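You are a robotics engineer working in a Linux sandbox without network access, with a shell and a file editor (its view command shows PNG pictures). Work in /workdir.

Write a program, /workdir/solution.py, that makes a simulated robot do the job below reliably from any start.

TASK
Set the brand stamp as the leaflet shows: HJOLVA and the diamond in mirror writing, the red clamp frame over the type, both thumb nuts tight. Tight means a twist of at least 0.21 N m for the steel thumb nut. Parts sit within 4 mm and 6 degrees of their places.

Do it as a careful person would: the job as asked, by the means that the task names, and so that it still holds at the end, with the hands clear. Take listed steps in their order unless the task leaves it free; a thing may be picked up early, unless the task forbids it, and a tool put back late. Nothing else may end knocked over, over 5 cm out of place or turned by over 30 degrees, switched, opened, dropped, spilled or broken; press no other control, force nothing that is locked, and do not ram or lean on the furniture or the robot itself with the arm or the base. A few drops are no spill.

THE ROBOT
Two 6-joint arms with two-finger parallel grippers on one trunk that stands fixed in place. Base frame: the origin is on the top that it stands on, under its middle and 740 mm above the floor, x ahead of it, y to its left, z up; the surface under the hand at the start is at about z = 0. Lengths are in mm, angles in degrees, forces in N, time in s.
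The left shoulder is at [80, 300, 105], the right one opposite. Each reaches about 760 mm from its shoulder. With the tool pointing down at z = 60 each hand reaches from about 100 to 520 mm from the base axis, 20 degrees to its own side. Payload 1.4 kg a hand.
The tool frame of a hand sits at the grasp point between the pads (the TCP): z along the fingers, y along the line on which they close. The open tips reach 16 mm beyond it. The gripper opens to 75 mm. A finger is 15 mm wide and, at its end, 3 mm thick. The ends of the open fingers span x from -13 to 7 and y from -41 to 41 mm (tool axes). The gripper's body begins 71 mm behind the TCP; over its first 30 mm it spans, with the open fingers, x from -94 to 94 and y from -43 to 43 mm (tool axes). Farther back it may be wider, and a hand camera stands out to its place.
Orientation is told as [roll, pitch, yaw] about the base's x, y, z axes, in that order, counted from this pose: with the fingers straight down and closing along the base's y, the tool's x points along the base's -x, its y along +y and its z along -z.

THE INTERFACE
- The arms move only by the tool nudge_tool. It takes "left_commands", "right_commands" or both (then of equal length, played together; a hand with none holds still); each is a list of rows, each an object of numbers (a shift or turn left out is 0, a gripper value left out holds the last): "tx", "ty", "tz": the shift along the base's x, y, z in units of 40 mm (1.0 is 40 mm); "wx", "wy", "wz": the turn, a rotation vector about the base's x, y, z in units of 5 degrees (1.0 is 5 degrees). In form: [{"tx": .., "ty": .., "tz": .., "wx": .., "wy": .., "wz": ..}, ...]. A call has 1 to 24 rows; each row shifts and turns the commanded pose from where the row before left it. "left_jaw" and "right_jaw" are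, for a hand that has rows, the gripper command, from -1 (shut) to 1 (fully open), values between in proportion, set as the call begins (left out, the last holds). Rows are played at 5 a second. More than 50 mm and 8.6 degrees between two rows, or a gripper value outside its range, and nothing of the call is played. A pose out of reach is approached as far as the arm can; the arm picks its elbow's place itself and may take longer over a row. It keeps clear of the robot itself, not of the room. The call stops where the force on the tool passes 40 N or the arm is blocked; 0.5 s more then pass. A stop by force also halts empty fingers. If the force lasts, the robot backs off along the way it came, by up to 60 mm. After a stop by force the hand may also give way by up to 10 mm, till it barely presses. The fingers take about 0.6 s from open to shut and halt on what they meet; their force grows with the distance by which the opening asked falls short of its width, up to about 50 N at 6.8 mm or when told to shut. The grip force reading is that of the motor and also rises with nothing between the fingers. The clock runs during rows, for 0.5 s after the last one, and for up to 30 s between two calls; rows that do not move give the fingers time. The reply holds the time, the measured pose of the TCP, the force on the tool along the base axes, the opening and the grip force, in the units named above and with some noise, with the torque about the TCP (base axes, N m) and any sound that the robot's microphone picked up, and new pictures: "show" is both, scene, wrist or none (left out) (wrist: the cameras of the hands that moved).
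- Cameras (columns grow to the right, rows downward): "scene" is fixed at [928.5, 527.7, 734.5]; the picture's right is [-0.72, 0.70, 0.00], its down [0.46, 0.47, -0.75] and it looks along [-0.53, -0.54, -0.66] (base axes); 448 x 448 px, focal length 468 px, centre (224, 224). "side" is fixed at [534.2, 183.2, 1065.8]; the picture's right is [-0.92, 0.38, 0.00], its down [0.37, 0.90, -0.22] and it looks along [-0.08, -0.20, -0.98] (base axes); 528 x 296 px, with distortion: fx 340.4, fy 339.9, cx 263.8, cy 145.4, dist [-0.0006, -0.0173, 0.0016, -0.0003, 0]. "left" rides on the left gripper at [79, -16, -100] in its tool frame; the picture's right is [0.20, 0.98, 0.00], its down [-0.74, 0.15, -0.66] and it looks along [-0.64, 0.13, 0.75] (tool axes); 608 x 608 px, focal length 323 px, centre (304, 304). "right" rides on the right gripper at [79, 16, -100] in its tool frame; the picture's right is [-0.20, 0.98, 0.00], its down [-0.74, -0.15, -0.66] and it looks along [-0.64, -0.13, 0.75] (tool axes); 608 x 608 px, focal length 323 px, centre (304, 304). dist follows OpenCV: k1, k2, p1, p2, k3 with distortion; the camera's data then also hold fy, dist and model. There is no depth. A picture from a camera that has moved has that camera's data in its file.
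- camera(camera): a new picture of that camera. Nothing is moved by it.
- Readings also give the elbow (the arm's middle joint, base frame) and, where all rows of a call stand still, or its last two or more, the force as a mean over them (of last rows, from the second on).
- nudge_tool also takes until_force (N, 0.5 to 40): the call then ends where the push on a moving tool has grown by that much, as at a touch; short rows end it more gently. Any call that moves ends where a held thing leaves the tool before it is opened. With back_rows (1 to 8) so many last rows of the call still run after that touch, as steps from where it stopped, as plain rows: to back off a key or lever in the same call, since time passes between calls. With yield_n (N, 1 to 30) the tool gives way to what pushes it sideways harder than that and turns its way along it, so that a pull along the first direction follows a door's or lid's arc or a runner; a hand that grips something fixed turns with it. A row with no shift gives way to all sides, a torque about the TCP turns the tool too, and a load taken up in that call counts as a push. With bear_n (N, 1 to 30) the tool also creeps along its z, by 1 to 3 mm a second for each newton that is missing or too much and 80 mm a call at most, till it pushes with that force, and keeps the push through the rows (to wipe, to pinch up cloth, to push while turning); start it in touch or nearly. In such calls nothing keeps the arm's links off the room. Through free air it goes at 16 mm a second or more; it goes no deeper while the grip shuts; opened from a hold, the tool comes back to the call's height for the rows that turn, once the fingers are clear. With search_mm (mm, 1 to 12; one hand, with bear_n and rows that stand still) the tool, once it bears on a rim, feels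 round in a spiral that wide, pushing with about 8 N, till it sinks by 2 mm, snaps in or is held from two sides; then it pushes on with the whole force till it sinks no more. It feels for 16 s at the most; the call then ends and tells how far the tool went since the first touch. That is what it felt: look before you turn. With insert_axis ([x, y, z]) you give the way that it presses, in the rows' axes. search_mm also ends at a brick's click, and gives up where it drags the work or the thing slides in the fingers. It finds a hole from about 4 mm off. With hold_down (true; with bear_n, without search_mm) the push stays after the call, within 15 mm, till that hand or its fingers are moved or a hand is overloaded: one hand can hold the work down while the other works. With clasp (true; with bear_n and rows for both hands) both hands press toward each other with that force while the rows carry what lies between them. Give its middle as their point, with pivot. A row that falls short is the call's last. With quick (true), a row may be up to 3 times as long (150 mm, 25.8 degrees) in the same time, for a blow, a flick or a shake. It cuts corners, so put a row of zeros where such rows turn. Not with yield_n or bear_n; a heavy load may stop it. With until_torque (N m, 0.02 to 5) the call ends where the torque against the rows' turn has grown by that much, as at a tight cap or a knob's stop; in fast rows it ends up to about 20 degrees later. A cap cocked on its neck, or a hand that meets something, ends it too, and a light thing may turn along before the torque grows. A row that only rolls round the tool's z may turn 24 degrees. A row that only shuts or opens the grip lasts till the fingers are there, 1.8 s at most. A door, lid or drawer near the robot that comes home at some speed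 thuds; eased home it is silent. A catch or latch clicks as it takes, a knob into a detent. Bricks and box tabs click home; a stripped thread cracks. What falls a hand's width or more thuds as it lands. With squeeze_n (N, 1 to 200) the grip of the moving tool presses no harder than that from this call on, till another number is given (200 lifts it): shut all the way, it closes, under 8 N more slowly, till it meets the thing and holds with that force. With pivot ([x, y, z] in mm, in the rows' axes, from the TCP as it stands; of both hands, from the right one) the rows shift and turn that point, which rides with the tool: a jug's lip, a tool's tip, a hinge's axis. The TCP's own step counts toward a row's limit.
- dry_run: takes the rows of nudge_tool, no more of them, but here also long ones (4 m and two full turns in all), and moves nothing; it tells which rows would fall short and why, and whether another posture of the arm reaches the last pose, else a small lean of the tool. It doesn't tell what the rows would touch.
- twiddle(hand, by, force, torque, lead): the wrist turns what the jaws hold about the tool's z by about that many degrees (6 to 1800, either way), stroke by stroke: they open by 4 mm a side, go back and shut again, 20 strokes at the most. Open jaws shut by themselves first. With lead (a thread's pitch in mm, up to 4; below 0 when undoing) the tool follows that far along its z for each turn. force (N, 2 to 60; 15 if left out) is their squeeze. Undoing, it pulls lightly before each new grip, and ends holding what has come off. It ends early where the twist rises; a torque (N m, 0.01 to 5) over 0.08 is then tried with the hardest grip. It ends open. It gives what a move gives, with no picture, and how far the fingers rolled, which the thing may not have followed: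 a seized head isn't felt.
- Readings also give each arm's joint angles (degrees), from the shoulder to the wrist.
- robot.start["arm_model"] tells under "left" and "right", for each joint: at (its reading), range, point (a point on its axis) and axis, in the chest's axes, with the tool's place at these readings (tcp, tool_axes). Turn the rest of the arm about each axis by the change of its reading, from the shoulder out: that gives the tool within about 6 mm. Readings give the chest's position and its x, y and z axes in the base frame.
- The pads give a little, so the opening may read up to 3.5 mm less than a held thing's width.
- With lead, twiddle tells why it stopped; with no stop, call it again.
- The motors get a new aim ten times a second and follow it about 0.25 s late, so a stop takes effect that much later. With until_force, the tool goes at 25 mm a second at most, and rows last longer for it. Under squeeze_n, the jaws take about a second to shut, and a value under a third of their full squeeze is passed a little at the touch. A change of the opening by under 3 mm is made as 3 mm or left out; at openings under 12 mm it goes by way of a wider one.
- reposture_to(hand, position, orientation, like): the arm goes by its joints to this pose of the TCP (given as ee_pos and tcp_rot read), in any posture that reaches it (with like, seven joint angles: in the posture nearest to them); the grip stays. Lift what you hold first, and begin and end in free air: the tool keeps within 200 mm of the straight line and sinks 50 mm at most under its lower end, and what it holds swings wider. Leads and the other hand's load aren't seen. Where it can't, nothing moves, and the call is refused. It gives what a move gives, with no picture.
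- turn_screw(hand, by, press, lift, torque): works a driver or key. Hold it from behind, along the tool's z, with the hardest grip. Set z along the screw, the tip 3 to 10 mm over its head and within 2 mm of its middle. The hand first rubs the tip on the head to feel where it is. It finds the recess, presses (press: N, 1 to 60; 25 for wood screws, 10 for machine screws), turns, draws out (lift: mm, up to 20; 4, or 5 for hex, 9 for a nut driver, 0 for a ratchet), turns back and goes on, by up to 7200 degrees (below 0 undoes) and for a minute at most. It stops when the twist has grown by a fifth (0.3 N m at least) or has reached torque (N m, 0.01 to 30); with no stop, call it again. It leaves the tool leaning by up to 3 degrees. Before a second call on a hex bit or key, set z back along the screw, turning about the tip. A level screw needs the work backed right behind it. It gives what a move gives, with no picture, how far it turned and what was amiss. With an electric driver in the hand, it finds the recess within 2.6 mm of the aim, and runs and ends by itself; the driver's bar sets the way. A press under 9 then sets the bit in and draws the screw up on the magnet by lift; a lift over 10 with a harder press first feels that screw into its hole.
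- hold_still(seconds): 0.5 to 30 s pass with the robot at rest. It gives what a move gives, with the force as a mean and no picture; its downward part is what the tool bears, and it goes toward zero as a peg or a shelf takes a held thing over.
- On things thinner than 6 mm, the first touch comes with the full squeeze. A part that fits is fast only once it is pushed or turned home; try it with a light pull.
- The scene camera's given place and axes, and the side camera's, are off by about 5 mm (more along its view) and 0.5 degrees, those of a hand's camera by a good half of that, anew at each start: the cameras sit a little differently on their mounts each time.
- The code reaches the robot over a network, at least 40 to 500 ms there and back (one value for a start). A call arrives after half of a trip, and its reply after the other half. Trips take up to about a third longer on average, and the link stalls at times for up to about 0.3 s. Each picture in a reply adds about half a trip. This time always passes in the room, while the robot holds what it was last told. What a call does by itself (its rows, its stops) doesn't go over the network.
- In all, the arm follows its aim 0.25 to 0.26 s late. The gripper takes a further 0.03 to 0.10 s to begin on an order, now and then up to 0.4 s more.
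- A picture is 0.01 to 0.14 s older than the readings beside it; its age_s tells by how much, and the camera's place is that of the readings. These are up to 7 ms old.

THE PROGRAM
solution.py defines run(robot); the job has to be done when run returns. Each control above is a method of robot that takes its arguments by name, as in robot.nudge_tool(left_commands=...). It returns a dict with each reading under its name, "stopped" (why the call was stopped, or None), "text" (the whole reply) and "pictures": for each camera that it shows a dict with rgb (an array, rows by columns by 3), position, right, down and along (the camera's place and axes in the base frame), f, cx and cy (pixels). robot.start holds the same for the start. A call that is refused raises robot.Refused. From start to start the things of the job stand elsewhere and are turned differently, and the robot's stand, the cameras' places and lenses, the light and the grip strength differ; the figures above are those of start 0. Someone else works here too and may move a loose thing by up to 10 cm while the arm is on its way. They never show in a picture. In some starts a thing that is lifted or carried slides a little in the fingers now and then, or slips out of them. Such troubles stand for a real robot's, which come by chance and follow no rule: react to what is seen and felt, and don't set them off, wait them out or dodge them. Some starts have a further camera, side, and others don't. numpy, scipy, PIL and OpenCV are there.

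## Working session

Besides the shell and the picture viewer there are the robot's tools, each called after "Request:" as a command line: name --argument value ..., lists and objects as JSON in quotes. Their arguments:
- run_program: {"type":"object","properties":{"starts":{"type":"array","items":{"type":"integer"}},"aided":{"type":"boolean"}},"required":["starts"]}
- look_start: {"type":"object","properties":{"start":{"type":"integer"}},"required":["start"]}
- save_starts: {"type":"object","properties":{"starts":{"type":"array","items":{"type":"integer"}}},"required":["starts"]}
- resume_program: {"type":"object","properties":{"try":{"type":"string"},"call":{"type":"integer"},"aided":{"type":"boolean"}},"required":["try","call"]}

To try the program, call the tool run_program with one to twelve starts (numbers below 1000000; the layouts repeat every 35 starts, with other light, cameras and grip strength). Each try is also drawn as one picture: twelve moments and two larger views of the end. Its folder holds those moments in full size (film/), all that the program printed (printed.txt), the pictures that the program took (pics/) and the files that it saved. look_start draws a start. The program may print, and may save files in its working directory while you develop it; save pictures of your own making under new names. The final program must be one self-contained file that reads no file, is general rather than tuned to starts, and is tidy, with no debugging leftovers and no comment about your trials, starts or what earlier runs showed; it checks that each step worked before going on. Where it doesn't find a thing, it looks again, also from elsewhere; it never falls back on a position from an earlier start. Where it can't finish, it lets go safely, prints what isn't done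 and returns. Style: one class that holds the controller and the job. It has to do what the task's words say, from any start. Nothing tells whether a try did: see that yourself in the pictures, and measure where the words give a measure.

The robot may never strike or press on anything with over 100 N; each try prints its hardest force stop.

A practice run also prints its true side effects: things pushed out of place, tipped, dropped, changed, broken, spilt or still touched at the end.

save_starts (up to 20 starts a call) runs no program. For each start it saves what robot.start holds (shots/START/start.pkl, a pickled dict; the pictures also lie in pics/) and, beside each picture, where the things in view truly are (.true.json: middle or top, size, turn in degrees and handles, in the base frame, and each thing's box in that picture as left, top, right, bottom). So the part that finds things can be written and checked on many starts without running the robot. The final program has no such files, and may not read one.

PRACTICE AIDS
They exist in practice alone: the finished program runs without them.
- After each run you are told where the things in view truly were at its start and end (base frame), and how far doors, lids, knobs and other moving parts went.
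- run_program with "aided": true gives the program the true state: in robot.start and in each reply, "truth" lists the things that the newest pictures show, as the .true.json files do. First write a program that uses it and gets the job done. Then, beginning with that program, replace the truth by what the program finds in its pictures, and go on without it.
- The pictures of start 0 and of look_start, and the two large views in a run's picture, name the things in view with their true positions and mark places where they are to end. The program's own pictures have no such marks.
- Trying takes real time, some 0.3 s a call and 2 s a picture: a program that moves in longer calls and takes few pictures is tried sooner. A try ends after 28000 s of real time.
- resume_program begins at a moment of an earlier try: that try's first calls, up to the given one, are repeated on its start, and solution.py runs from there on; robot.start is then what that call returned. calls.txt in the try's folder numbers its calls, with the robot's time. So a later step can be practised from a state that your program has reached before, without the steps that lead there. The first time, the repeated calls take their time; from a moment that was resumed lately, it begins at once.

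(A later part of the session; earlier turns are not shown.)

```bash
cd /workdir && cat src/c_shapes.py src/e_room.py
```

```text
# ---------------------------------------------------------------- the parts
TABLE, DARK, YELLOW, BRASS, RED, STEEL, INK = range(7)
COLOUR = np.array([[140, 140, 140], [42, 46, 58], [191, 161, 45], [160, 135, 75],
                   [130, 12, 10], [100, 105, 125], [23, 22, 45]], float)
WIDTH = {"diamond": 18, "A": 29, "V": 26, "L": 22, "O": 28, "J": 20, "H": 25}      # in the leaflet's order
EITHER_WAY_ROUND = "diamond", "O", "H", "frame"
BARS, NUTS = ("chase", "frame"), ("nut 1", "nut 2")
FOOT, FACE, GLYPH_TOP = 17, 34.5, 36                     # a type: half its foot's length, and its heights
WAIST, BACK_TILT = 21, 98.8                              # where it is held, and its tilt when it lies on its back
POCKET_END, POCKET_SIDE, FLOOR, RIM = 85.3, 17.3, 10, 18
FRAME_END = 136
STUD, STUD_TOP, THREAD_START, NUT_HOME, PITCH = 120, 39, 34.5, 27, 1.25

Shape = namedtuple("Shape", "boxes cylinders ink lines middle half")


def arc(x, y, a, b, start, end, count):
    return [(x + a * np.cos(t), y + b * np.sin(t)) for t in np.radians(np.linspace(start, end, count))]


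def mirrored(half):
    return half + [(-x, y) for x, y in half[::-1] if x]


def shape_of(boxes=(), cylinders=(), glyph=()):
    """A part made of boxes (x0, x1, y0, y1, z0, z1, material), upright cylinders and a raised glyph."""
    lines, ink = [], None
    for x0, x1, y0, y1, z0, z1, _ in boxes:
        lines += [[(x0, y, z), (x1, y, z)] for y in (y0, y1) for z in (z0, z1)]
        lines += [[(x, y0, z), (x, y1, z)] for x in (x0, x1) for z in (z0, z1)]
        lines += [[(x, y, z0), (x, y, z1)] for x in (x0, x1) for y in (y0, y1)]
    for x, y, r, z0, z1, _ in cylinders:
        ring = arc(x, y, r, r, 0, 360, 17 if r < 8 else 41)
        lines += [[(*a, z), (*b, z)] for a, b in zip(ring, ring[1:]) for z in ([z1] if z1 - z0 < 1 else [z0, z1])]
    if glyph:
        lines += [[(*a, z), (*b, z)] for loop in glyph for a, b in zip(loop, loop[1:] + loop[:1]) for z in (FACE, GLYPH_TOP)]
        ink = np.zeros((641, 641), np.uint8)
        cv2.fillPoly(ink, [np.round(np.array(loop) * 320 + 5120).astype(np.int32) for loop in glyph], 1, shift=4)
    lines = np.array(lines, float)
    low, high = lines.min((0, 1)), lines.max((0, 1))
    return Shape(np.array(boxes, float), np.array(cylinders, float), ink, lines, (low + high) / 2, (high - low) / 2)


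GLYPH = {
    "diamond": [mirrored([(0, 9.7), (7.1, 0), (0, -9.7)])],
    "A": [mirrored([(3.4, 10.7), (12.8, -10.7), (6.6, -10.7), (4.9, -7)]), mirrored([(0, 4.4), (3.1, -2.8)])],
    "V": [mirrored([(0, -3.9), (5.3, 10.65), (11.2, 10.65), (3.2, -10.65)])],
    "L": [[(3.2, 10.6), (9.1, 10.6), (9.1, -10.6), (-9.1, -10.6), (-9.1, -6.2), (3.2, -6.2)]],
    "O": [arc(0, 0, 12.25, 10.7, 0, 342, 20), arc(0, 0, 6.1, 6.5, 0, 336, 15)],
    "J": [[(-2.1, 10.55), (-8.3, 10.55)] + arc(-.15, -4.35, 8.15, 6.45, 180, 360, 9) + arc(.1, -4.35, 2.15, 1.9, 360, 180, 5)],
    "H": [mirrored([(4.9, 2.35), (4.9, 10.7), (10.75, 10.7), (10.75, -10.7), (4.9, -10.7), (4.9, -2.35)])],
}
SHAPE = {name: shape_of([(.1 - w / 2, w / 2 - .1, -FOOT, FOOT, 0, 7.8, BRASS), (.1 - w / 2, w / 2 - .1, -12.87, 12.87, 7.8, FACE, BRASS)],
                        glyph=[[(.99 * x, .99 * y) for x, y in loop] for loop in GLYPH[name]]) for name, w in WIDTH.items()}
SHAPE["chase"] = shape_of(
    [(-142, 142, POCKET_SIDE, 37.5, 0, RIM, DARK), (-142, 142, -37.5, -POCKET_SIDE, 0, RIM, DARK),
     (-142, -POCKET_END, -POCKET_SIDE, POCKET_SIDE, 0, RIM, DARK), (POCKET_END, 142, -POCKET_SIDE, POCKET_SIDE, 0, RIM, DARK),
     (-POCKET_END, POCKET_END, -POCKET_SIDE, POCKET_SIDE, 0, FLOOR, DARK), (-110.3, 110.3, -38.5, -30.6, 4.8, 18.3, YELLOW)],
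    [(x, 0, 3.9, RIM, STUD_TOP - .4, STEEL) for x in (-STUD, STUD)])
SHAPE["frame"] = shape_of(
    [(-136, 136, 13.6, 27, 0, 9, RED), (-136, 136, -27, -13.6, 0, 9, RED),
     (-136, -86, -13.6, 13.6, 0, 9, RED), (86, 136, -13.6, 13.6, 0, 9, RED)],
    [(x, 0, 4.6, 9, 9.02, DARK) for x in (-STUD, STUD)])
SHAPE.update(dict.fromkeys(NUTS, shape_of(cylinders=[(0, 0, 14, 0, 12, STEEL), (0, 0, 4.4, 12, 12.02, INK)])))


def corners_of(name):
    return np.array([grid(box[0:2], box[2:4], box[4:6]) for box in SHAPE[name].boxes])


def lying(name, rotations):
    """The poses of a type that touches the table, turned so, with its waist over the origin."""
    poses = rotations @ shift(z=-WAIST)
    return shift(z=-app(poses, corners_of(name).reshape(-1, 3))[..., 2].min(-1)) @ poses


def hit(shape, eye, rays):
    """Depth, material and face where each ray first meets a shape."""
    rays = np.where(np.abs(rays) < 1e-9, 1e-9, rays)
    hits = []
    for box in shape.boxes:
        a, b = (box[0:6:2] - eye) / rays, (box[1:6:2] - eye) / rays
        enter = np.minimum(a, b)
        hits.append((enter.max(1), enter.max(1) < np.maximum(a, b).min(1), box[6], enter.argmax(1)))
    for x, y, r, z0, z1, material in shape.cylinders:
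        off = eye[:2] - [x, y]
        a, b = (rays[:, :2] ** 2).sum(1), rays[:, :2] @ off
        root = np.sqrt(np.maximum(b * b - a * (off @ off - r * r), 0))
        caps = (np.array([[z0], [z1]]) - eye[2]) / rays[:, 2]
        t = np.maximum((-b - root) / a, caps.min(0))
        hits.append((t, t < np.minimum((root - b) / a, caps.max(0)), material, np.where(t > caps.min(0), 3, 2)))
    for z in () if shape.ink is None else (FACE + .01, GLYPH_TOP):
        t = (z - eye[2]) / rays[:, 2]
        x, y = np.clip(np.round((eye[:2] + t[:, None] * rays[:, :2]) * 20 + 320), 0, 640).astype(int).T
        hits.append((t, shape.ink[y, x] > 0, INK, np.full(len(rays), 2)))
    depth = np.array([np.where(met & (t > 0), t, np.inf) for t, met, _, _ in hits])
    first, every = depth.argmin(0), np.arange(len(rays))
    return depth[first, every], np.array([h[2] for h in hits], int)[first], np.array([h[3] for h in hits])[first, every]


def edge_points(shape, eye, step):
    """Points and directions along all edges, spaced by the angle `step` as seen from `eye`."""
    lines = [shape.lines]
    for x, y, r, z0, z1, _ in shape.cylinders:
        toward = np.arctan2(eye[1] - y, eye[0] - x)
        spread = np.arccos(r / max(r, np.hypot(eye[1] - y, eye[0] - x)))
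        lines += [[[(x + r * np.cos(a), y + r * np.sin(a), z) for z in (z0, z1)]]
                  for a in (toward - spread, toward + spread) if z1 - z0 >= 1]
    lines = np.concatenate(lines)
    along = lines[:, 1] - lines[:, 0]
    count = np.clip(norm(along) / (step * norm(lines.mean(1) - eye)), 1, 70).astype(int)
    i = np.repeat(np.arange(len(lines)), count)
    t = (np.arange(len(i)) - (np.cumsum(count) - count)[i] + .5) / count[i]
    return lines[i, 0] + t[:, None] * along[i], unit(along)[i]


# ---------------------------------------------------------------- fitting a part's edges to a wrist picture
FOCAL, CENTRE, SIZE = 322.7, 303.5, 608
View = namedtuple("View", "side joints image free")
Fit = namedtuple("Fit", "pose info quality count")


def contrast_table():
    """For each pair of materials, the colour direction in which their common edge shows."""
    step = COLOUR[None] - COLOUR[:, None]
    for m in (YELLOW, BRASS, RED):
        step[TABLE, m] -= step[TABLE, m].mean()
        step[m, TABLE] = -step[TABLE, m]
    return unit(step)


CONTRAST = contrast_table()
TINT_BOOST = np.float32(2.4 * np.eye(3) - .63)           # weighs tint more than brightness


def project(points):
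    return points[..., :2] / np.maximum(points[..., 2:], 1e-3) * FOCAL + CENTRE


def rays_of(pixels):
    return np.concatenate([(pixels - CENTRE) / FOCAL, np.ones_like(pixels[..., :1], float)], -1)


def lookup(image, pixels):
    """The picture's values at a table of pixel positions; zero outside it."""
    return cv2.remap(image, np.clip(pixels, -9, 2 * SIZE).astype(np.float32), None, cv2.INTER_LINEAR)


def inside(mask, pixels):
    x, y = np.moveaxis(np.clip(np.round(pixels), 0, SIZE - 1).astype(int), -1, 0)
    return mask[y, x] * (np.abs(pixels - CENTRE) < CENTRE - 4).all(-1)


def cast(scene, pixels):
    """What each pixel would show of a scene of (shape, pose in the camera) pairs."""
    rays = rays_of(pixels)
    depth, material, face = np.full(len(rays), 1e5), np.full(len(rays), TABLE), np.full(len(rays), -1)
    for shape, pose in scene:
        near = np.nonzero(norm(np.cross(rays, app(pose, shape.middle))) < norm(shape.half) * norm(rays))[0]
        if len(near):
            back = inv(pose)
            t, m, f = hit(shape, back[:3, 3], rays[near] @ back[:3, :3].T)
            first = t < depth[near]
            depth[near[first]], material[near[first]], face[near[first]] = t[first], m[first], f[first]
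    return depth, material, face


def visible_edges(view, shape, pose, others):
    """Edge points in view: their places on the part, normals in the picture and materials on both sides."""
    points, along = edge_points(shape, inv(pose)[:3, 3], 4 / FOCAL)
    seen = app(pose, points)
    pixels = project(seen)
    tangent = project(app(pose, points + .1 * along)) - pixels
    ok = (seen[:, 2] > 25) & inside(view.free, pixels) & (norm(tangent) * seen[:, 2] > .02 * FOCAL)
    points, seen, pixels, normal = points[ok], seen[ok], pixels[ok], unit(tangent[ok])[:, ::-1] * [-1, 1]
    probes = np.vstack([pixels + k * normal for k in (-2.5, -.3, .3, 2.5)])
    z, m, f = (a.reshape(4, -1) for a in cast([(shape, pose), *others], probes))
    ok = (np.abs(np.minimum(z[1], z[2]) - seen[:, 2]) < 1.5) & (m[0] == m[1]) & (m[2] == m[3])
    ok &= (m[1] != m[2]) | ((f[0] == f[1]) & (f[2] == f[3]) & ((f[1] != f[2]) | (np.abs(z[1] - z[2]) > 3)))
    return points[ok], normal[ok], m[1][ok], m[2][ok]


def edge_profiles(image, pixels, normal, a, b, reach):
    """How strongly the expected edge shows at each offset across it. Soft edges, as of shadows, count little."""
    offsets = np.arange(-reach - 3, reach + 3.01, .5)
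    line = np.clip(pixels[:, None] + offsets[:, None] * normal[:, None], 1.5, SIZE - 2.5)
    colours = sum(lookup(image, line + k * normal[:, None, ::-1] * [1, -1]) for k in (-1.3, 0, 1.3)) / 3
    slope = colours[:, 4:] - colours[:, :-4]
    brass = ((a == BRASS) | (b == BRASS))[:, None]
    slope = slope[:, 4:-4] - (slope[:, :-8] + slope[:, 8:]) * np.where(brass, 0, .36)[..., None]
    shade = np.where(brass, np.clip(260 / (colours[:, :-12] + colours[:, 12:] + 1).mean(-1), 1, 3), 1)
    signed = np.maximum((slope * CONTRAST[a, b][:, None]).sum(-1), .3 * norm(slope) * brass) * shade
    either_way = ((a == STEEL) | (b == STEEL) | (np.minimum(a, b) == TABLE) & (a + b == DARK))[:, None]
    return offsets[6:-6], np.where(either_way, norm(slope @ TINT_BOOST), np.where((a == b)[:, None], norm(slope), signed))


def nearest_peaks(offsets, profile, expected, width):
    peak = np.zeros_like(profile)
    peak[:, 1:-1] = profile[:, 1:-1] * ((profile[:, 1:-1] >= profile[:, :-2]) & (profile[:, 1:-1] > profile[:, 2:]))
    j = np.clip((peak * np.exp(-.5 * ((offsets - expected[:, None]) / width) ** 2)).argmax(1), 1, len(offsets) - 2)
    i = np.arange(len(j))
    left, top, right = profile[i, j - 1], profile[i, j], profile[i, j + 1]
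    return offsets[j] + np.clip(.25 * (left - right) / np.minimum(left - 2 * top + right, -1e-6), -.5, .5), peak[i, j]


def fit_edges(view, shape, pose, spread, others=(), reaches=(8, 4, 2.5)):
    """Moves a part's pose in the camera, by about `spread` at most, until its edges lie on the picture's."""
    start, prior = pose, np.diag(1 / np.square(spread, dtype=float))
    for reach in reaches:
        points, normal, a, b = visible_edges(view, shape, pose, others)
        trust = np.where((a == b) & (a != STEEL), .2, 1)
        trust *= np.where((points[:, 2] < .1) & (np.minimum(a, b) == TABLE) & np.isin(a + b, (DARK, STEEL, RED)), .15, 1)
        if (trust == 1).sum() < 10:
            return None
        first = project(app(pose, points))
        offsets, profile = edge_profiles(view.image, first, normal, a, b, reach + 1)
        for k in (1, .7, .5, .35):
            seen = app(pose, points)
            now = ((project(seen) - first) * normal).sum(1)
            found, strength = nearest_peaks(offsets, profile, now, reach * k)
            miss = found - now
            weights = trust * strength ** 2 / (strength ** 2 + 200) / (1 + (miss / (.35 * reach * k + .4)) ** 2)
            slope = np.c_[normal, -(normal * seen[:, :2]).sum(1) / seen[:, 2]] * (FOCAL / seen[:, 2:]) @ pose[:3, :3]
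            jacobian = np.c_[slope, np.radians(np.cross(points, slope))]
            info = (jacobian.T * weights) @ jacobian
            pull = jacobian.T @ (weights * miss) - prior @ untwist(inv(start) @ pose)
            pose = pose @ twist(np.linalg.solve(info + prior, pull))
    good = ((np.abs(miss) < 1.3) & (strength > 9))[trust == 1]
    return Fit(pose, info, good.sum() / max(len(good), 1), len(good))


def best_fit(view, shape, poses, spread, others=(), reaches=(8, 5, 3, 2.5)):
    """The best fit from several starting poses, the likeliest first."""
    best = None
    for pose in poses:
        fit = fit_edges(view, shape, pose, spread, others, reaches)
        if fit and (best is None or fit.quality > best.quality + .02):
            best = fit
        if best and best.quality > .95:
            break
    return best


def fit_weight(fit, shape):
    """The matrix that turns a fit's error, as a twist of the part, into standard deviations."""
    eye = inv(fit.pose)[:3, 3] - shape.middle
    pixel = norm(eye) / FOCAL
    spread = .5 * np.linalg.inv(fit.info / (1 + fit.count / 60) + 1e-4 * np.eye(6))
    spread[:3, :3] += np.outer(eye, eye) * (.15 * pixel / min(norm(shape.half), 60)) ** 2
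    spread += np.diag(np.square([.25 + .3 * pixel] * 3 + [.12] * 3))
    return np.linalg.cholesky(np.linalg.inv(spread)).T


# ---------------------------------------------------------------- keeping clear of things
POLE, POLE_RADIUS, POLE_FOOT = np.array([-10, 0]), 32, (56, 70)          # the trunk's mast and its foot
PLATE = np.array([36, 100, 40])                                          # half sizes of the plate under an arm
LEAFLET_HALF, LEAFLET_FRONT, LEAFLET_TOP, LEAFLET_LEAN = 211, 99, 265, 30

# Balls (x, y, z, radius) that fill the hand and the arm's links.
FINGER = np.array([(x, r, z, r) for z, r, xs in [
    (13.5, 2.5, (-4, 4.5)), (5, 3, (-12, -4, 4)), (-5, 4, (-21, -9, 3)), (-18, 6, (-33, -15, 2)),
    (-34, 9, (-48, -24, 0)), (-55, 14, (-80, -55, -28, -4))] for x in xs])
PALM = np.array([(x, y, -78, 18) for x in (-80, -44, -8) for y in (-29, 0, 29)] + [(-44, 0, z, 35) for z in (-108, -140, -172)]
                + [(15, -4, -118, 15), (48, -10, -118, 15), (87, -17, -110, 26)], float)
LINK_BALLS = {1: np.array([(0, 0, z, 48.) for z in (70, 135, 200)]),
              2: np.array([(0, 0, 0, 52.), (45, 0, 55, 42), (110, 0, 60, 42), (180, 0, 60, 42)]),
              3: np.array([(0, 0, 0, 45.), (30, 0, 45, 42), (74, 0, 58, 46)])}

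Room = namedtuple("Room", "boxes leaflet balls floor")


def placed(pose, balls):
    points = app(pose, balls[:, :3])
    return np.concatenate([points, np.broadcast_to(balls[:, 3:], points.shape[:-1] + (1,))], -1)


def hand_balls(side, opening):
    finger = FINGER + [0, opening / 2, 0, 0]
    return np.vstack([finger, finger * [1, -1, 1, 1], PALM * [1, SIDE[side], 1, 1]])


def part_balls(name):
    """Balls that fill a part, in its own frame."""
    middle, half = SHAPE[name].middle, SHAPE[name].half
    radius = min(half.min(), 8)
    counts = np.ceil((half - radius) / 9).astype(int) + 1
    points = grid(*[np.linspace(m - h + radius, m + h - radius, n) for m, h, n in zip(middle, half, counts)])
    return np.c_[points, np.full(len(points), radius)]


def arm_balls(side, q, calibration, hand):
    foot = foot_error(side, calibration)
    frames = [foot @ f for f in links(side, q + calibration[:6])]
    return np.concatenate([placed(frames[k], balls) for k, balls in LINK_BALLS.items()] + [placed(frames[-1] @ TOOL, hand)], -2)


def solids(name, pose, margin):
    """The boxes (world to box, half sizes) that a part fills."""
    if name == "chase":
        boxes = [(0, 0, RIM / 2, 142, 38, RIM / 2)] + [(x, 0, STUD_TOP / 2, 4, 4, STUD_TOP / 2) for x in (-STUD, STUD)]
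    elif name in WIDTH:
        boxes = [(0, 0, 4, WIDTH[name] / 2, FOOT, 4), (0, 0, 17.5, WIDTH[name] / 2, 13, 17.5)]
    else:
        boxes = [(*SHAPE[name].middle, *SHAPE[name].half)]
    return [(inv(pose @ shift(*box[:3])), np.array(box[3:]) + margin) for box in boxes]


def box_distance(points, half):
    over = np.abs(points) - half
    return norm(np.maximum(over, 0)) + np.minimum(over.max(-1), 0)


def leaflet_distance(leaflet, points):
    """The distance to the leaflet on its stand, or to the wall behind it."""
    x, y, z = np.moveaxis(app(inv(leaflet), points), -1, 0)
    lean = np.radians(LEAFLET_LEAN)
    face = z * np.sin(lean) - (y + LEAFLET_FRONT) * np.cos(lean)
    past = np.maximum(np.maximum(face, z - LEAFLET_TOP), y - LEAFLET_FRONT)
    beside = np.abs(x) - LEAFLET_HALF
    sheet = np.where((past > 0) & (beside > 0), np.hypot(past, beside), np.maximum(past, beside))
    return np.minimum(sheet, LEAFLET_FRONT + 10 - y)


def clearance(balls, room):
    """The least gap between each set of balls and the room, up to 40 mm."""
    points, radius = balls[..., :3], balls[..., 3]
    mast = norm(points[..., :2] - POLE)
    gap = np.minimum(mast - POLE_RADIUS, np.maximum(mast - POLE_FOOT[0], points[..., 2] - POLE_FOOT[1])) - 10
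    gap = np.minimum(gap, points[..., 2] - room.floor + 8 * (radius < 5))
    off = np.abs(points) - [0, 300, 0]
    off[..., 0] = points[..., 0] - 60
    foot = np.minimum(np.maximum(norm(off[..., :2]) - 52, points[..., 2] - 180), box_distance(off, PLATE) - 6)
    gap = np.where(radius < 40, np.minimum(gap, foot), gap)
    if room.leaflet is not None:
        gap = np.minimum(gap, leaflet_distance(room.leaflet, points) - 12)
    low = points[..., 2] - radius < 90
    for back, half in room.boxes:
        gap[low] = np.minimum(gap[low], box_distance(app(back, points[low]), half))
    if room.balls is not None:
        square = (points ** 2).sum(-1)[..., None] - 2 * points @ room.balls[:, :3].T + (room.balls[:, :3] ** 2).sum(1)
        gap = np.minimum(gap, (np.sqrt(np.maximum(square, 0)) - room.balls[:, 3]).min(-1) - 25)
    return np.minimum((gap - radius).min(-1), 40)


def own_clearance(side, q, hand):
    """The gap between a hand and the upper arm that carries it."""
    frames = links(side, q)
    x, y, z, radius = np.moveaxis(placed(inv(frames[1]) @ frames[-1] @ TOOL, hand), -1, 0)
    return (np.sqrt(x * x + y * y + np.minimum(z, 0) ** 2) - radius).min(-1) - 50


def path_clearance(side, a, b, calibration, hand, room):
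    count = int(np.abs((b - a) * [1, 1, 1, .6, .5, .4]).max() / 1.5) + 2
    return clearance(arm_balls(side, np.linspace(a, b, count), calibration, hand), room).min()


def route(side, start, goal, calibration, hand, room):
    """Joint waypoints of a clear way from start to goal, or None."""
    needed = min(12, clearance(arm_balls(side, np.array([start, goal]), calibration, hand), room).min() - 1.5)

    def clear(a, b):
        return path_clearance(side, a, b, calibration, hand, room) >= needed

    if clear(start, goal):
        return [goal]
    random = np.random.default_rng(0)
    mix = random.uniform(-.15, 1.15, (600, 6))
    mix[:, 1:4] = mix[:, 1:2]
    vias = start + mix * (goal - start) + random.normal(size=(600, 6)) * [22, 0, 0, 0, 6, 10] * random.integers(0, 2, (600, 1))
    tools = forward(side, vias)
    back = unit(tools[:, :2, 3] - [60, 300 * SIDE[side]]) * -random.uniform(-30, 170, (600, 1))
    vias = inverse(side, shift(*back.T, random.uniform(5, 110, 600)) @ tools @ turn(1, -random.uniform(0, 25, 600)))
    vias = vias[leeway(vias) > 3]
    vias = vias[clearance(arm_balls(side, vias, calibration, hand), room) > 15]
    leaving, arriving = [], []
    for via in vias[np.argsort(norm(vias - start) + norm(vias - goal))[:120]]:
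        leaves, arrives = clear(start, via), clear(via, goal)
        if leaves and arrives:
            return [via, goal]
        leaving, arriving = leaving + [via] * int(leaves), arriving + [via] * int(arrives)
    return next(([a, b, goal] for a in leaving[:12] for b in arriving[:12] if clear(a, b)), None)


# ---------------------------------------------------------------- ways to hold a part and to look at the table
HOVER = 62
LOOKOUT, PARKED = np.array([0, -27, 108, 53, 0, 0.]), np.array([0, -21, 110, 75, 0, 0.])
LEANS, SKEWS = (-40, -30, -20, -10, 0, 10, 20, 30, 38, 45, 50), (0, -13, 13, -25, 25)

Grip = namedtuple("Grip", "tool width skew cost")        # tables with one row for each way to hold a part


def grip_pose(name, around, lean, offset=0, lift=0):
    """The tool in a part's frame, its fingertips reaching down to just above the foot."""
    angle = np.radians(lean)
    height = (15 if name in WIDTH else 1.5) + lift + 5 * np.cos(angle) + 7 * np.abs(np.sin(angle))
    return turn(2, around) @ shift(offset, 0, height) @ DOWN @ turn(1, -np.asarray(lean)) @ shift(z=-11)


def grips_of(name, pose):
    """All ways to hold a part that lies so. Skewed and raised grips on a type serve where nothing else reaches."""
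    if name in WIDTH:
        around, lean, offset, skew, lift = np.vstack([grid((0, 90, 180, 270), LEANS, (-3, 0, 3), SKEWS, [0]),
                                                      grid((0, 90, 180, 270), LEANS, [0], [0], [7]),
                                                      grid((0, 90, 180, 270), (45, 50, 55), (0, -4, -8), SKEWS, [7])]).T
        width = np.where(around % 180 == 0, 26, WIDTH[name])
    elif name == "frame":
        around, lean, offset, skew, lift = grid((0, 180), LEANS[:-1], (0, -25, 25, -50, 50, -85, 85, -108, 108, -122, 122), [0], [0]).T
        width = np.full(len(lean), 54)
    else:
        around, lean, offset, skew, lift = grid(np.arange(0, 360, 20), LEANS[:-1], [0], [0], [0]).T
        width = np.full(len(lean), 28)
    cost = (lean / 22) ** 2 + np.abs(offset) / 10 + np.abs(skew) / 2 + 2 * lift
    if name not in WIDTH or pose[2, 2] > .95:
        return Grip(grip_pose(name, around, lean, offset, lift), width, skew, cost)
    up = (pose @ turn(2, around))[:, 2, :3]
    level = turn(2, around) @ shift(z=WAIST) @ turn(1, np.degrees(np.arctan2(up[:, 0], up[:, 2]))) @ shift(z=-WAIST)
    tools = level @ grip_pose(name, 0, lean, offset, lift)
    x, _, z, radius = np.moveaxis(placed(tools, FINGER), -1, 0)
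    on_foot = (around % 180 == 0) & ((np.abs(x) - radius < WIDTH[name] / 2) & (np.abs(z - 4) - radius < 4)).any(-1)
    return Grip(tools, width, skew, np.where(skew == 0, cost + (up[:, 1] / .2) ** 4 + 3 * on_foot, np.inf))


def lean_of(tool):
    return np.degrees(np.arctan2(-tool[..., 2, 0], -tool[..., 2, 2]))


def righting_cost(tools):
    """For each way to hold a type: how far from upright it still is when the hand leans as far as it can."""
    lean = lean_of(tools)
    tilt = np.abs(lean - np.clip(lean, -36, 44))
    return np.where(tilt < 22, (tilt / 9) ** 2, 15 + 15 * (tilt > 110))


def ways_down(name, in_hand):
    """Ways to set a held part down, as (cost, its pose when let go, its pose at rest). It drops onto the nearest face."""
    tool = inv(in_hand)
    lean = lean_of(tool)
    if name not in WIDTH or -40 < lean < 50:
        return [(0, np.eye(4), np.eye(4))]
    axis = int(abs(tool[1, 1]) > .7)
    sense, flat, ways = np.sign(tool[axis, 1]), (BACK_TILT, 90)[axis], []
    for quarters, rest in ((0, 0), (1, flat), (1, -flat), (2, 180)):
        wanted = lean_of(turn(axis, sense * rest) @ tool)
        for tilt in {wanted - np.clip(wanted, *limits) for limits in ((-36, 44), (-28, 34))}:
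            if abs(tilt) < 23:
                poses = lying(name, turn(axis, sense * np.array([rest + tilt, rest])))
                ways.append((15 * quarters + (tilt / 9) ** 2, *poses))
    return ways


def above(tool, height=HOVER):
    """The pose from which the fingers come down on a grip."""
    way = [0, 0, 1] - .7 * tool[..., :3, 2] * [1, 1, 0]
    return pose_of(tool[..., :3, :3], tool[..., :3, 3] + height * way)


def overhang(name, tool):
    """How far the fingers stand out over a type's side toward its neighbour."""
    x, _, z, radius = np.moveaxis(placed(tool, FINGER), -1, 0)
    return np.maximum(np.where(z - radius < FACE, radius - x, 0).max(-1) - WIDTH[name] / 2, 0)


def viewpoints(side):
    swing, radius, height, pitch, roll = grid(np.arange(-45, 106, 15), np.arange(160, 530, 72), (145, 215),
                                              (-25, -10, 10, 28, 45), np.arange(-105, 106, 35)).T
    q = inverse(side, planar(60, 300 * SIDE[side], -SIDE[side] * swing) @ shift(radius, 0, height) @ turn(1, -pitch) @ turn(2, roll) @ DOWN)
    return q[leeway(q) > 4]


def sight(cameras, points, free):
    """From 0 to 1, how well each camera shows a thing at each point."""
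    seen = app(inv(cameras), points)
    distance = norm(seen)
    steep = (cameras[..., 2, 3, None] - points[:, 2]) / distance
    return inside(free, project(seen)) * (seen[..., 2] > 60) * ramp(steep, .45, .65) * ramp(-distance, -560, -280)


def well_inside(free):
    """From 0 to 1, how far each pixel lies from the rim of what the camera sees."""
    return ramp(cv2.distanceTransform(np.pad(np.uint8(free), 1), cv2.DIST_L2, 3)[1:-1, 1:-1], 15, 70)
```

```bash
cd /workdir && cat src/d_find.py
```

```text
# ---------------------------------------------------------------- finding things in a wrist picture
FINGER_OUTLINE = np.array([(7, 0, 16), (-6, 0, 16), (7, 3, 16), (-6, 3, 16), (7, 9, -12), (-30, 9, -12), (8, 25, -58),
                           (8, 1, -58), (-56, 1, -36), (-94, 1, -56), (-94, 25, -58), (8, 16, -36)], float)
PIXELS = grid(*[np.arange(SIZE)] * 2).reshape(SIZE, SIZE, 2)[..., ::-1]
RAYS = rays_of(PIXELS).astype(np.float32)


def disc(radius):
    return cv2.getStructuringElement(cv2.MORPH_ELLIPSE, (2 * radius + 1,) * 2)


def beside_hand(mount, opening):
    """The pixels that the hand does not cover."""
    finger = FINGER_OUTLINE + [0, opening / 2, 0]
    body = grid((-94, 8), (-max(43, opening / 2 + 25), max(43, opening / 2 + 25)), (-62, -95))
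    cover = np.zeros((SIZE, SIZE), np.uint8)
    for points in (finger, finger * [1, -1, 1], body):
        cv2.fillConvexPoly(cover, cv2.convexHull(project(app(inv(mount), points)).round().astype(np.int32)), 1)
    return np.maximum.accumulate(cover * (PIXELS[..., 1] > 430), 0) + cv2.dilate(cover, disc(7)) == 0


def beside_balls(camera, balls):
    centres = app(inv(camera), balls[:, :3])
    edge = np.sqrt(np.maximum(norm(centres) ** 2 - (balls[:, 3] + 10) ** 2, 0))
    cover = (unit(RAYS[2::4, 2::4]) @ centres.T > edge).any(-1)
    return cv2.resize(np.uint8(cover), (SIZE, SIZE), interpolation=cv2.INTER_NEAREST) == 0


def beside_leaflet(camera, leaflet):
    eye = inv(leaflet) @ camera
    rays = RAYS @ eye[:3, :3].T.astype(np.float32)
    normal = np.array([0, -np.cos(np.radians(LEAFLET_LEAN)), np.sin(np.radians(LEAFLET_LEAN))])
    t = normal @ ([0, -LEAFLET_FRONT, 0] - eye[:3, 3]) / (rays @ normal + 1e-9)
    x, z = (eye[k, 3] + t * rays[..., k] for k in (0, 2))
    return ~((t > 0) & (np.abs(x) < LEAFLET_HALF + 5) & (z > 4) & (z < LEAFLET_TOP + 15))


def on_plane(camera, pixels, z):
    rays = rays_of(pixels) @ camera[:3, :3].T
    return camera[:3, 3] + rays * (z - camera[2, 3]) / np.minimum(rays[..., 2:], -1e-3)


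def balanced(rgb, camera, free):
    """The picture with the table's colour turned into the standard grey."""
    spots = on_plane(camera, PIXELS[4::8, 4::8], 0)
    table = free[4::8, 4::8] & (np.abs(spots[..., 0] - 280) < 400) & (np.abs(spots[..., 1]) < 520)
    samples = rgb[4::8, 4::8][table if table.sum() > 150 else free[4::8, 4::8]].astype(float)
    samples = samples[samples.min(1) >= .75 * np.percentile(samples.min(1), 80)]
    return cv2.GaussianBlur(rgb.astype(np.float32), (0, 0), .6) * (COLOUR[TABLE] / (np.median(samples, 0) + 1)).astype(np.float32)


def tints(image):
    """How warm and how red each pixel is, whatever its brightness, and its brightness."""
    r, g, b = np.moveaxis(image, -1, 0)
    return (r - b) / (r + b + 20), (r - g - .6 * np.maximum(g - b, 0)) / (r + g + 20), (r + g + b) / 3


def ramp(x, low, high):
    return np.clip((x - low) / (high - low), 0, 1)


def evidence(image):
    """From 0 to 1, how much each pixel looks like brass or yellow, like the frame and like the chase."""
    warm, red, light = tints(image)
    red = ramp(red, .12, .22)
    return ramp(warm, .14, .26) * (1 - red), red, np.maximum(ramp(-light, -95, -65), ramp(-warm, .06, .12)) * ramp(-warm, -.1, -.02)


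def brassy(image):
    """From 0 to 1, how much each pixel could be brass, also where that is pale with gloss."""
    warm, red, light = tints(image)
    return np.maximum(ramp(warm, .1, .18), ramp(warm, .025, .06) * ramp(light, 150, 165)) * ramp(-red, -.2, -.1)


def from_above(view, camera, layers, z, scale, reach):
    """Layers of the picture redrawn on a level plane round the camera, where they are valid, and the corner's place."""
    corner = camera[:2, 3] - reach
    steps = np.arange(0, 2 * reach, scale)
    seen = app(inv(camera), np.stack(np.broadcast_arrays(corner[0] + steps, corner[1] + steps[:, None], z), -1))
    pixels = project(seen)
    valid = inside(view.free, pixels) & (seen[..., 2] > 25)
    return [lookup(layer, pixels) * valid for layer in layers], valid.astype(np.float32), corner


def peaks(score, least, radius, count):
    y, x = np.nonzero((score >= cv2.dilate(score, disc(radius))) & (score > least))
    return [(x[i], y[i]) for i in np.argsort(-score[y, x])[:count]]


GLYPH_SCALE, GLYPH_HALF, GLYPH_YAWS = 1.25, 15, np.arange(0, 360, 7.5)


def glyph_templates():
    steps = np.arange(-GLYPH_HALF, GLYPH_HALF + 1) * GLYPH_SCALE
    points = (grid(steps, steps)[:, ::-1] @ turn(2, GLYPH_YAWS)[:, :2, :2]).astype(np.float32)
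    masks = np.vstack([(np.abs(points) < [w / 2 - .3, 12.7]).all(-1) for w in WIDTH.values()]).astype(np.float32)
    inks = np.vstack([lookup(cv2.GaussianBlur(SHAPE[name].ink.astype(np.float32), (0, 0), 20), points * 20 + 320) for name in WIDTH])
    return unit((np.average(inks, 1, masks)[:, None] - inks) * masks).astype(np.float32), masks


GLYPH_TEMPLATES, GLYPH_MASKS = glyph_templates()


def find_types(view, camera, z=0):
    """Upright types, told apart by their glyphs: (name, pose) pairs, the best first."""
    layers = [*evidence(view.image)[:2], view.image @ np.float32([1, .5, -.8])]
    reach = min(2 * (camera[2, 3] - z - FACE), 400)
    (brass, red, gold), valid, corner = from_above(view, camera, layers, z + FACE + .8, GLYPH_SCALE, reach)
    ink = ramp(cv2.morphologyEx(gold, cv2.MORPH_BLACKHAT, disc(7)), 35, 80) * ramp(-gold, -60, -25)
    ink *= cv2.dilate(brass, disc(14)) * valid * (1 - red)
    size, found = 2 * GLYPH_HALF + 1, []
    gold, valid = (np.pad(layer, GLYPH_HALF + 7) for layer in (gold, valid))
    for x, y in peaks(cv2.GaussianBlur(ink, (0, 0), 5), .06, 9, 14):
        patches, shown = (np.lib.stride_tricks.sliding_window_view(layer[y:y + size + 14, x:x + size + 14], (size, size))
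                          .reshape(-1, size * size) for layer in (gold, valid))
        count = GLYPH_MASKS.sum(1)
        spread = patches ** 2 @ GLYPH_MASKS.T - (patches @ GLYPH_MASKS.T) ** 2 / count
        match = patches @ GLYPH_TEMPLATES.T / np.sqrt(np.maximum(spread, 150 * count)) * (shown @ GLYPH_MASKS.T > .97 * count)
        match = match.reshape(15, 15, len(WIDTH), -1)
        dy, dx, kind, yaw = np.unravel_index(match.argmax(), match.shape)
        best, second = np.sort(match.max((0, 1, 3)))[:-3:-1]
        if best > .7 and best - second > .06:
            spot = corner + np.array([x + dx - 7, y + dy - 7]) * GLYPH_SCALE
            found.append((best, list(WIDTH)[kind], shift(z=z) @ planar(*spot, GLYPH_YAWS[yaw])))
    return [entry[1:] for entry in sorted(found, key=lambda entry: -entry[0])]


def brass_blobs(view, scene):
    """Patches of brass that no known part accounts for, as (pixel, map of +1 on the patch, -1 beside it, 0 if in doubt)."""
    warm, _, light = tints(view.image)
    known = np.zeros((SIZE, SIZE), np.uint8)
    for shape, pose in scene:
        for box in shape.boxes.reshape(-1, 7):
            corners = app(pose, grid(box[0:2], box[2:4], box[4:6]))
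            if box[6] in (BRASS, YELLOW) and corners[:, 2].min() > 10:
                cv2.fillConvexPoly(known, cv2.convexHull(project(corners).round().astype(np.int32)), 1)
    counts = view.free & (cv2.dilate(known, disc(5)) == 0)
    brass = brassy(view.image) * counts
    solid = cv2.morphologyEx(cv2.morphologyEx(np.uint8(brass > .5), cv2.MORPH_OPEN, disc(2)), cv2.MORPH_CLOSE, disc(5))
    count, labels, stats, middles = cv2.connectedComponentsWithStats(cv2.morphologyEx(solid, cv2.MORPH_OPEN, disc(3)))
    doubt = ~counts | (light < 45) & (warm < 0)
    return [(middles[k], np.float32(np.where(doubt, 0, 2 * brass * cv2.dilate(np.uint8(labels == k), disc(6)) - 1)))
            for k in 1 + np.argsort(-stats[1:, 4])[:6] if stats[k, 4] > 250]


RESTING = (turn(2, np.arange(0, 360, 10))[:, None] @ [np.eye(4), turn(1, 90), turn(0, BACK_TILT), turn(0, 180)]).reshape(-1, 4, 4)
TUMBLED = np.vstack([RESTING, pose_of(Rotation.random(1500, random_state=0).as_matrix(), np.zeros(3))])


def outline_poses(camera, name, pixel, patch, level):
    """Poses of a type, lying anyhow on a level, whose outline covers a patch best; and how well, from 0 to 1."""
    poses = lying(name, TUMBLED)
    heights = level + app(poses, [(0, 0, WAIST)])[:, 0, 2:]
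    poses = shift(*on_plane(camera, pixel[None], heights)[:, :2].T, level) @ poses
    scale = 1.6 * FOCAL / app(inv(camera), poses[0, :3, 3] + [0, 0, WAIST])[2]
    patch = cv2.warpAffine(patch, np.c_[np.eye(2) * scale, pixel - 27.5 * scale], (56, 56), flags=cv2.INTER_LINEAR | cv2.WARP_INVERSE_MAP)
    outlines = np.zeros((len(poses), 46, 46), np.uint8)
    corners = (project(app(inv(camera) @ poses, corners_of(name).reshape(-1, 3))) - pixel) / scale + 22.5
    for outline, boxes in zip(outlines, np.round(16 * corners).astype(np.int32).reshape(-1, 2, 8, 2)):
        for box in boxes:
            cv2.fillConvexPoly(outline, cv2.convexHull(box), 1, shift=4)
    windows = np.lib.stride_tricks.sliding_window_view(patch, (46, 46)).reshape(121, -1)
    score = np.float32(outlines.reshape(len(poses), -1)) @ windows.T / np.maximum(patch, 0).sum()
    best = score.max(1) + .03 * (np.arange(len(poses)) < len(RESTING))
    order = np.argsort(-best)[:7]
    moved = pixel + scale * (np.c_[np.divmod(score[order].argmax(1), 11)][:, ::-1] - 5)
    poses = shift(*(on_plane(camera, moved, heights[order]) - on_plane(camera, pixel[None], heights[order])).T) @ poses[order]
    return (poses[:, None] @ turn(2, [0, 180])).reshape(-1, 4, 4), best.max()


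def bar_template(name, yaw, scale):
    """Where the chase or the frame should and should not show its colours, seen from above."""
    steps = np.arange(-155, 156, scale)
    x, y = np.moveaxis(np.stack(np.meshgrid(steps, steps), -1) @ turn(2, yaw)[:2, :2], -1, 0)
    length, width = SHAPE[name].half[:2]
    body = (np.abs(x) < length) & (np.abs(y) < width)
    ends = ~body & (np.abs(x) < length + 12) & (np.abs(y) < width)
    sides = ~body & (np.abs(x) < length) & (np.abs(y) < width + 8)
    if name == "frame":
        window = (np.abs(x) < 84) & (np.abs(y) < 8)
        return [np.float32(1. * body - 2 * window - 2 * ends - sides)], np.float32(body)
    strip = (np.abs(x) < 110) & (np.abs(y + 35) < 5)
    return [np.float32(1. * (body & ~strip) - ends - .5 * sides), np.float32(4 * strip)], np.float32(body)


def find_bar(view, camera, name, level=0, filled=False):
    """The pose of the frame, or of the empty or filled chase, and the share of it that is in view."""
    brass, red, dark = evidence(view.image)
    dark = np.minimum(dark + filled * (brass + red), 1)
    scale, z = 2.5, level + (2 * SHAPE[name].half[2] if name == "frame" else RIM)
    layers, valid, corner = from_above(view, camera, [red] if name == "frame" else [dark, brass], z, scale, min(2.2 * camera[2, 3], 560))
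    count, labels, stats, _ = cv2.connectedComponentsWithStats(cv2.dilate(np.uint8(layers[-1] > .5), disc(1)))
    best = 0, None, 0
    for k in 1 + np.argsort(-stats[1:, 2:4].max(1))[:3]:
        spots = np.argwhere(labels == k)[:, ::-1]
        middle, sizes, angle = cv2.minAreaRect(spots.astype(np.float32))
        if max(sizes) * scale < 60:
            continue
        angle += 90 * (sizes[1] > sizes[0])
        around = [cv2.getRectSubPix(np.pad(layer, 130), (241, 241), np.round(middle) + 130) for layer in
                  [valid] + [(2 * layer - 1) * valid for layer in layers]]
        for yaw in angle + np.add.outer([0] if name == "frame" else [0, 180], np.arange(-4, 5, 2)).ravel():
            templates, body = bar_template(name, yaw, scale)
            score = sum(cv2.matchTemplate(a, t, cv2.TM_CCORR) for a, t in zip(around[1:], templates)) / sum(np.abs(t).sum() for t in templates)
            _, top, _, (x, y) = cv2.minMaxLoc(score)
            share = (around[0][y:y + len(body), x:x + len(body)] * body).sum() / body.sum()
            if top > max(best[0], .12, .5 * share):
                place = corner + (np.round(middle) + [x, y] - 120 + len(body) // 2) * scale
                best = top, shift(z=level) @ planar(*place, yaw), share
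    return best[1:]


def frame_in_hand(view, mount, in_hand):
    """The frame's pose in the tool, slid and tipped until it covers the red best. Its long edges tell little about that."""
    free = view.free[2::5, 2::5]
    pixels, red = PIXELS[2::5, 2::5][free], evidence(view.image[2::5, 2::5])[1][free]
    for _ in range(3):
        poses = [in_hand, *in_hand @ shift(np.arange(-24, 25, 2)), *in_hand @ shift(z=np.arange(-9, 4, 1.5)),
                 *turn(1, np.arange(-12, 13, 1.5)) @ in_hand]
        cover = np.array([(2 * red - 1)[cast([(SHAPE["frame"], inv(mount) @ pose)], pixels)[1] == RED].sum() for pose in poses])
        if cover.max() < cover[0] + .015 * red.sum():
            break
        in_hand = poses[cover.argmax()]
    return in_hand


def find_nuts(view, camera, z=0):
    """Poses of what looks like a disc with a hole, the best first. Steel mirrors the room, so only its edges count."""
    brass, red, _ = evidence(view.image)
    (coloured, *layers), valid, corner = from_above(view, camera, [brass + red, *np.moveaxis(view.image @ TINT_BOOST, -1, 0)],
                                                    z + 12, 1, min(1.8 * camera[2, 3], 400))
    slopes = [cv2.Sobel(layer, -1, 1, 0) + 1j * cv2.Sobel(layer, -1, 0, 1) for layer in layers]
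    edges = sum(s * s for s in slopes) / (sum(np.abs(s) ** 2 for s in slopes) + 35 ** 2)
    y, x = np.mgrid[-17:18, -17:18]

    def ring(layer, radius, width, around=1):
        weights = np.exp(-.5 * ((np.hypot(x, y) - radius) / width) ** 2)
        return cv2.filter2D(layer, -1, np.float32(weights * around / weights.sum()))

    def circle(radius, width):
        angle = 2 * np.arctan2(y, x)
        return ring(np.float32(edges.real), radius, width, np.cos(angle)) + ring(np.float32(edges.imag), radius, width, np.sin(angle))

    score = np.minimum(circle(4.4, .8), 1.5 * circle(13.7, 1)) * (ring(valid, 14, 2) > .99) * (ring(coloured, 10, 4) < .25)
    return [shift(*corner + spot, z) for spot in peaks(score, .33, 12, 3)]


def agreement(view, shape, pose, others=()):
    """How much of a part is in view, and how much of that shows in the part's colours."""
    corners = project(app(pose, shape.middle + shape.half * grid(*[(-1, 1)] * 3)))
    low, high = np.clip(corners.min(0), -SIZE, 2 * SIZE), np.clip(corners.max(0), -SIZE, 2 * SIZE)
    pixels = grid(*np.linspace(low, high, 45).T)
    depth, material, _ = cast([(shape, pose)], pixels)
    part = depth < 1e5
    shown = part & inside(view.free, pixels) & (cast(others, pixels)[0] > depth - 1)
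    colours = lookup(view.image, pixels[None])[0]
    brass, red, dark = evidence(colours)
    light = colours.mean(1)
    looks = np.choose(material, [0, dark, brass, brassy(colours), red, 1 - brass - red, ramp(-light, -130, -90)])
    return shown.sum() / max(part.sum(), 1), looks[shown].sum() / max(shown.sum(), 1)


# ---------------------------------------------------------------- finding the leaflet
# The darker panels of its print: from and to along its foot, from and to up its slope, and how dark.
PANELS = [(-195, -3, 274, 292, .35), (-193, -103, 181, 203, .7), (-100, 200, 151, 205, .38), (-196, -106, 48, 76, .55),
          (-96, -5, 49, 72, .35), (6, 96, 63, 86, .75), (106, 196, 57, 80, .75)]


def leaflet_print(step, blur):
    """Points on the leaflet and their brightness."""
    sheet = np.ones((310, 440), np.float32)
    for x0, x1, s0, s1, dark in PANELS:
        sheet[s0:s1, x0 + 220:x1 + 220] -= dark
    spots = grid(np.arange(-203, 204, step), np.arange(12, 292, step * .7))
    x, s = spots.T
    lean = np.radians(LEAFLET_LEAN)
    return (np.c_[x, s * np.sin(lean) - LEAFLET_FRONT, s * np.cos(lean)],
            lookup(cv2.GaussianBlur(sheet, (0, 0), blur), spots[None] + [220, 0])[0])


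def leaflet_match(pictures, places, step, blur):
    """For each place (x, y, yaw), how well the print fits pictures given as (rgb, free, camera, focal length)."""
    points, shade = leaflet_print(step, blur)
    total = np.zeros(len(places))
    for rgb, free, camera, focal in pictures:
        light = np.log(rgb.min(-1) + np.float32(25))
        sigma = min(blur * focal / 600, 6)
        light = np.where(free, cv2.GaussianBlur(light * free, (0, 0), sigma) / (cv2.GaussianBlur(np.float32(free), (0, 0), sigma) + 1e-6), 0)
        for i in range(0, len(places), 2000):
            poses = inv(camera) @ planar(*places[i:i + 2000].T)
            seen = app(poses, points).astype(np.float32)
            pixels = seen[..., :2] / np.maximum(seen[..., 2:], 1) * focal + (len(light) - 1) / 2
            values = cv2.remap(light, np.clip(pixels, -9, 2 * SIZE), None, cv2.INTER_NEAREST)
            eye = inv(poses)[:, :3, 3] - [0, -LEAFLET_FRONT, 0]
            shown = (values > 0) & (unit(eye) @ [0, -.87, .5] > .1)[:, None]
            count = shown.sum(1) + 1e-6
            a, b = ((v - (v * shown).sum(1, keepdims=True) / count[:, None]) * shown for v in (values, shade))
            match = (a * b).sum(1) / np.sqrt(((a * a).sum(1) + .01 * count) * ((b * b).sum(1) + .002 * count + .05))
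            total[i:i + 2000] += count / len(points) * (match * np.abs(match) - .08)
    return total


def find_leaflet(pictures, near=None):
    """The leaflet's place (x, y, yaw) and the weight of the evidence for it."""
    if near is None:
        places = grid(np.arange(250, 781, 22), np.arange(-480, 481, 22), np.arange(-180, 180, 7.5))
        facing = -planar(*places.T)[:, :2, 1]
        places = places[(facing * unit([330, 0] - places[:, :2])).sum(1) > .4]
        starts = places[np.argsort(-leaflet_match(pictures, places, 30, 14))[:30]]
    else:
        starts = np.array([near], float)
    for scale, keep, step, blur in ((1, 6, 20, 9), (.5, 3, 12, 6), (.25, 1, 10, 4), (.12, 1, 10, 4)):
        places = (starts[:, None] + grid(*[np.arange(-2, 3)] * 3) * [8, 8, 2.5] * scale).reshape(-1, 3)
        score = leaflet_match(pictures, places, step, blur)
        starts = places[np.argsort(-score)[:keep]]
    return starts[0], score.max()
```

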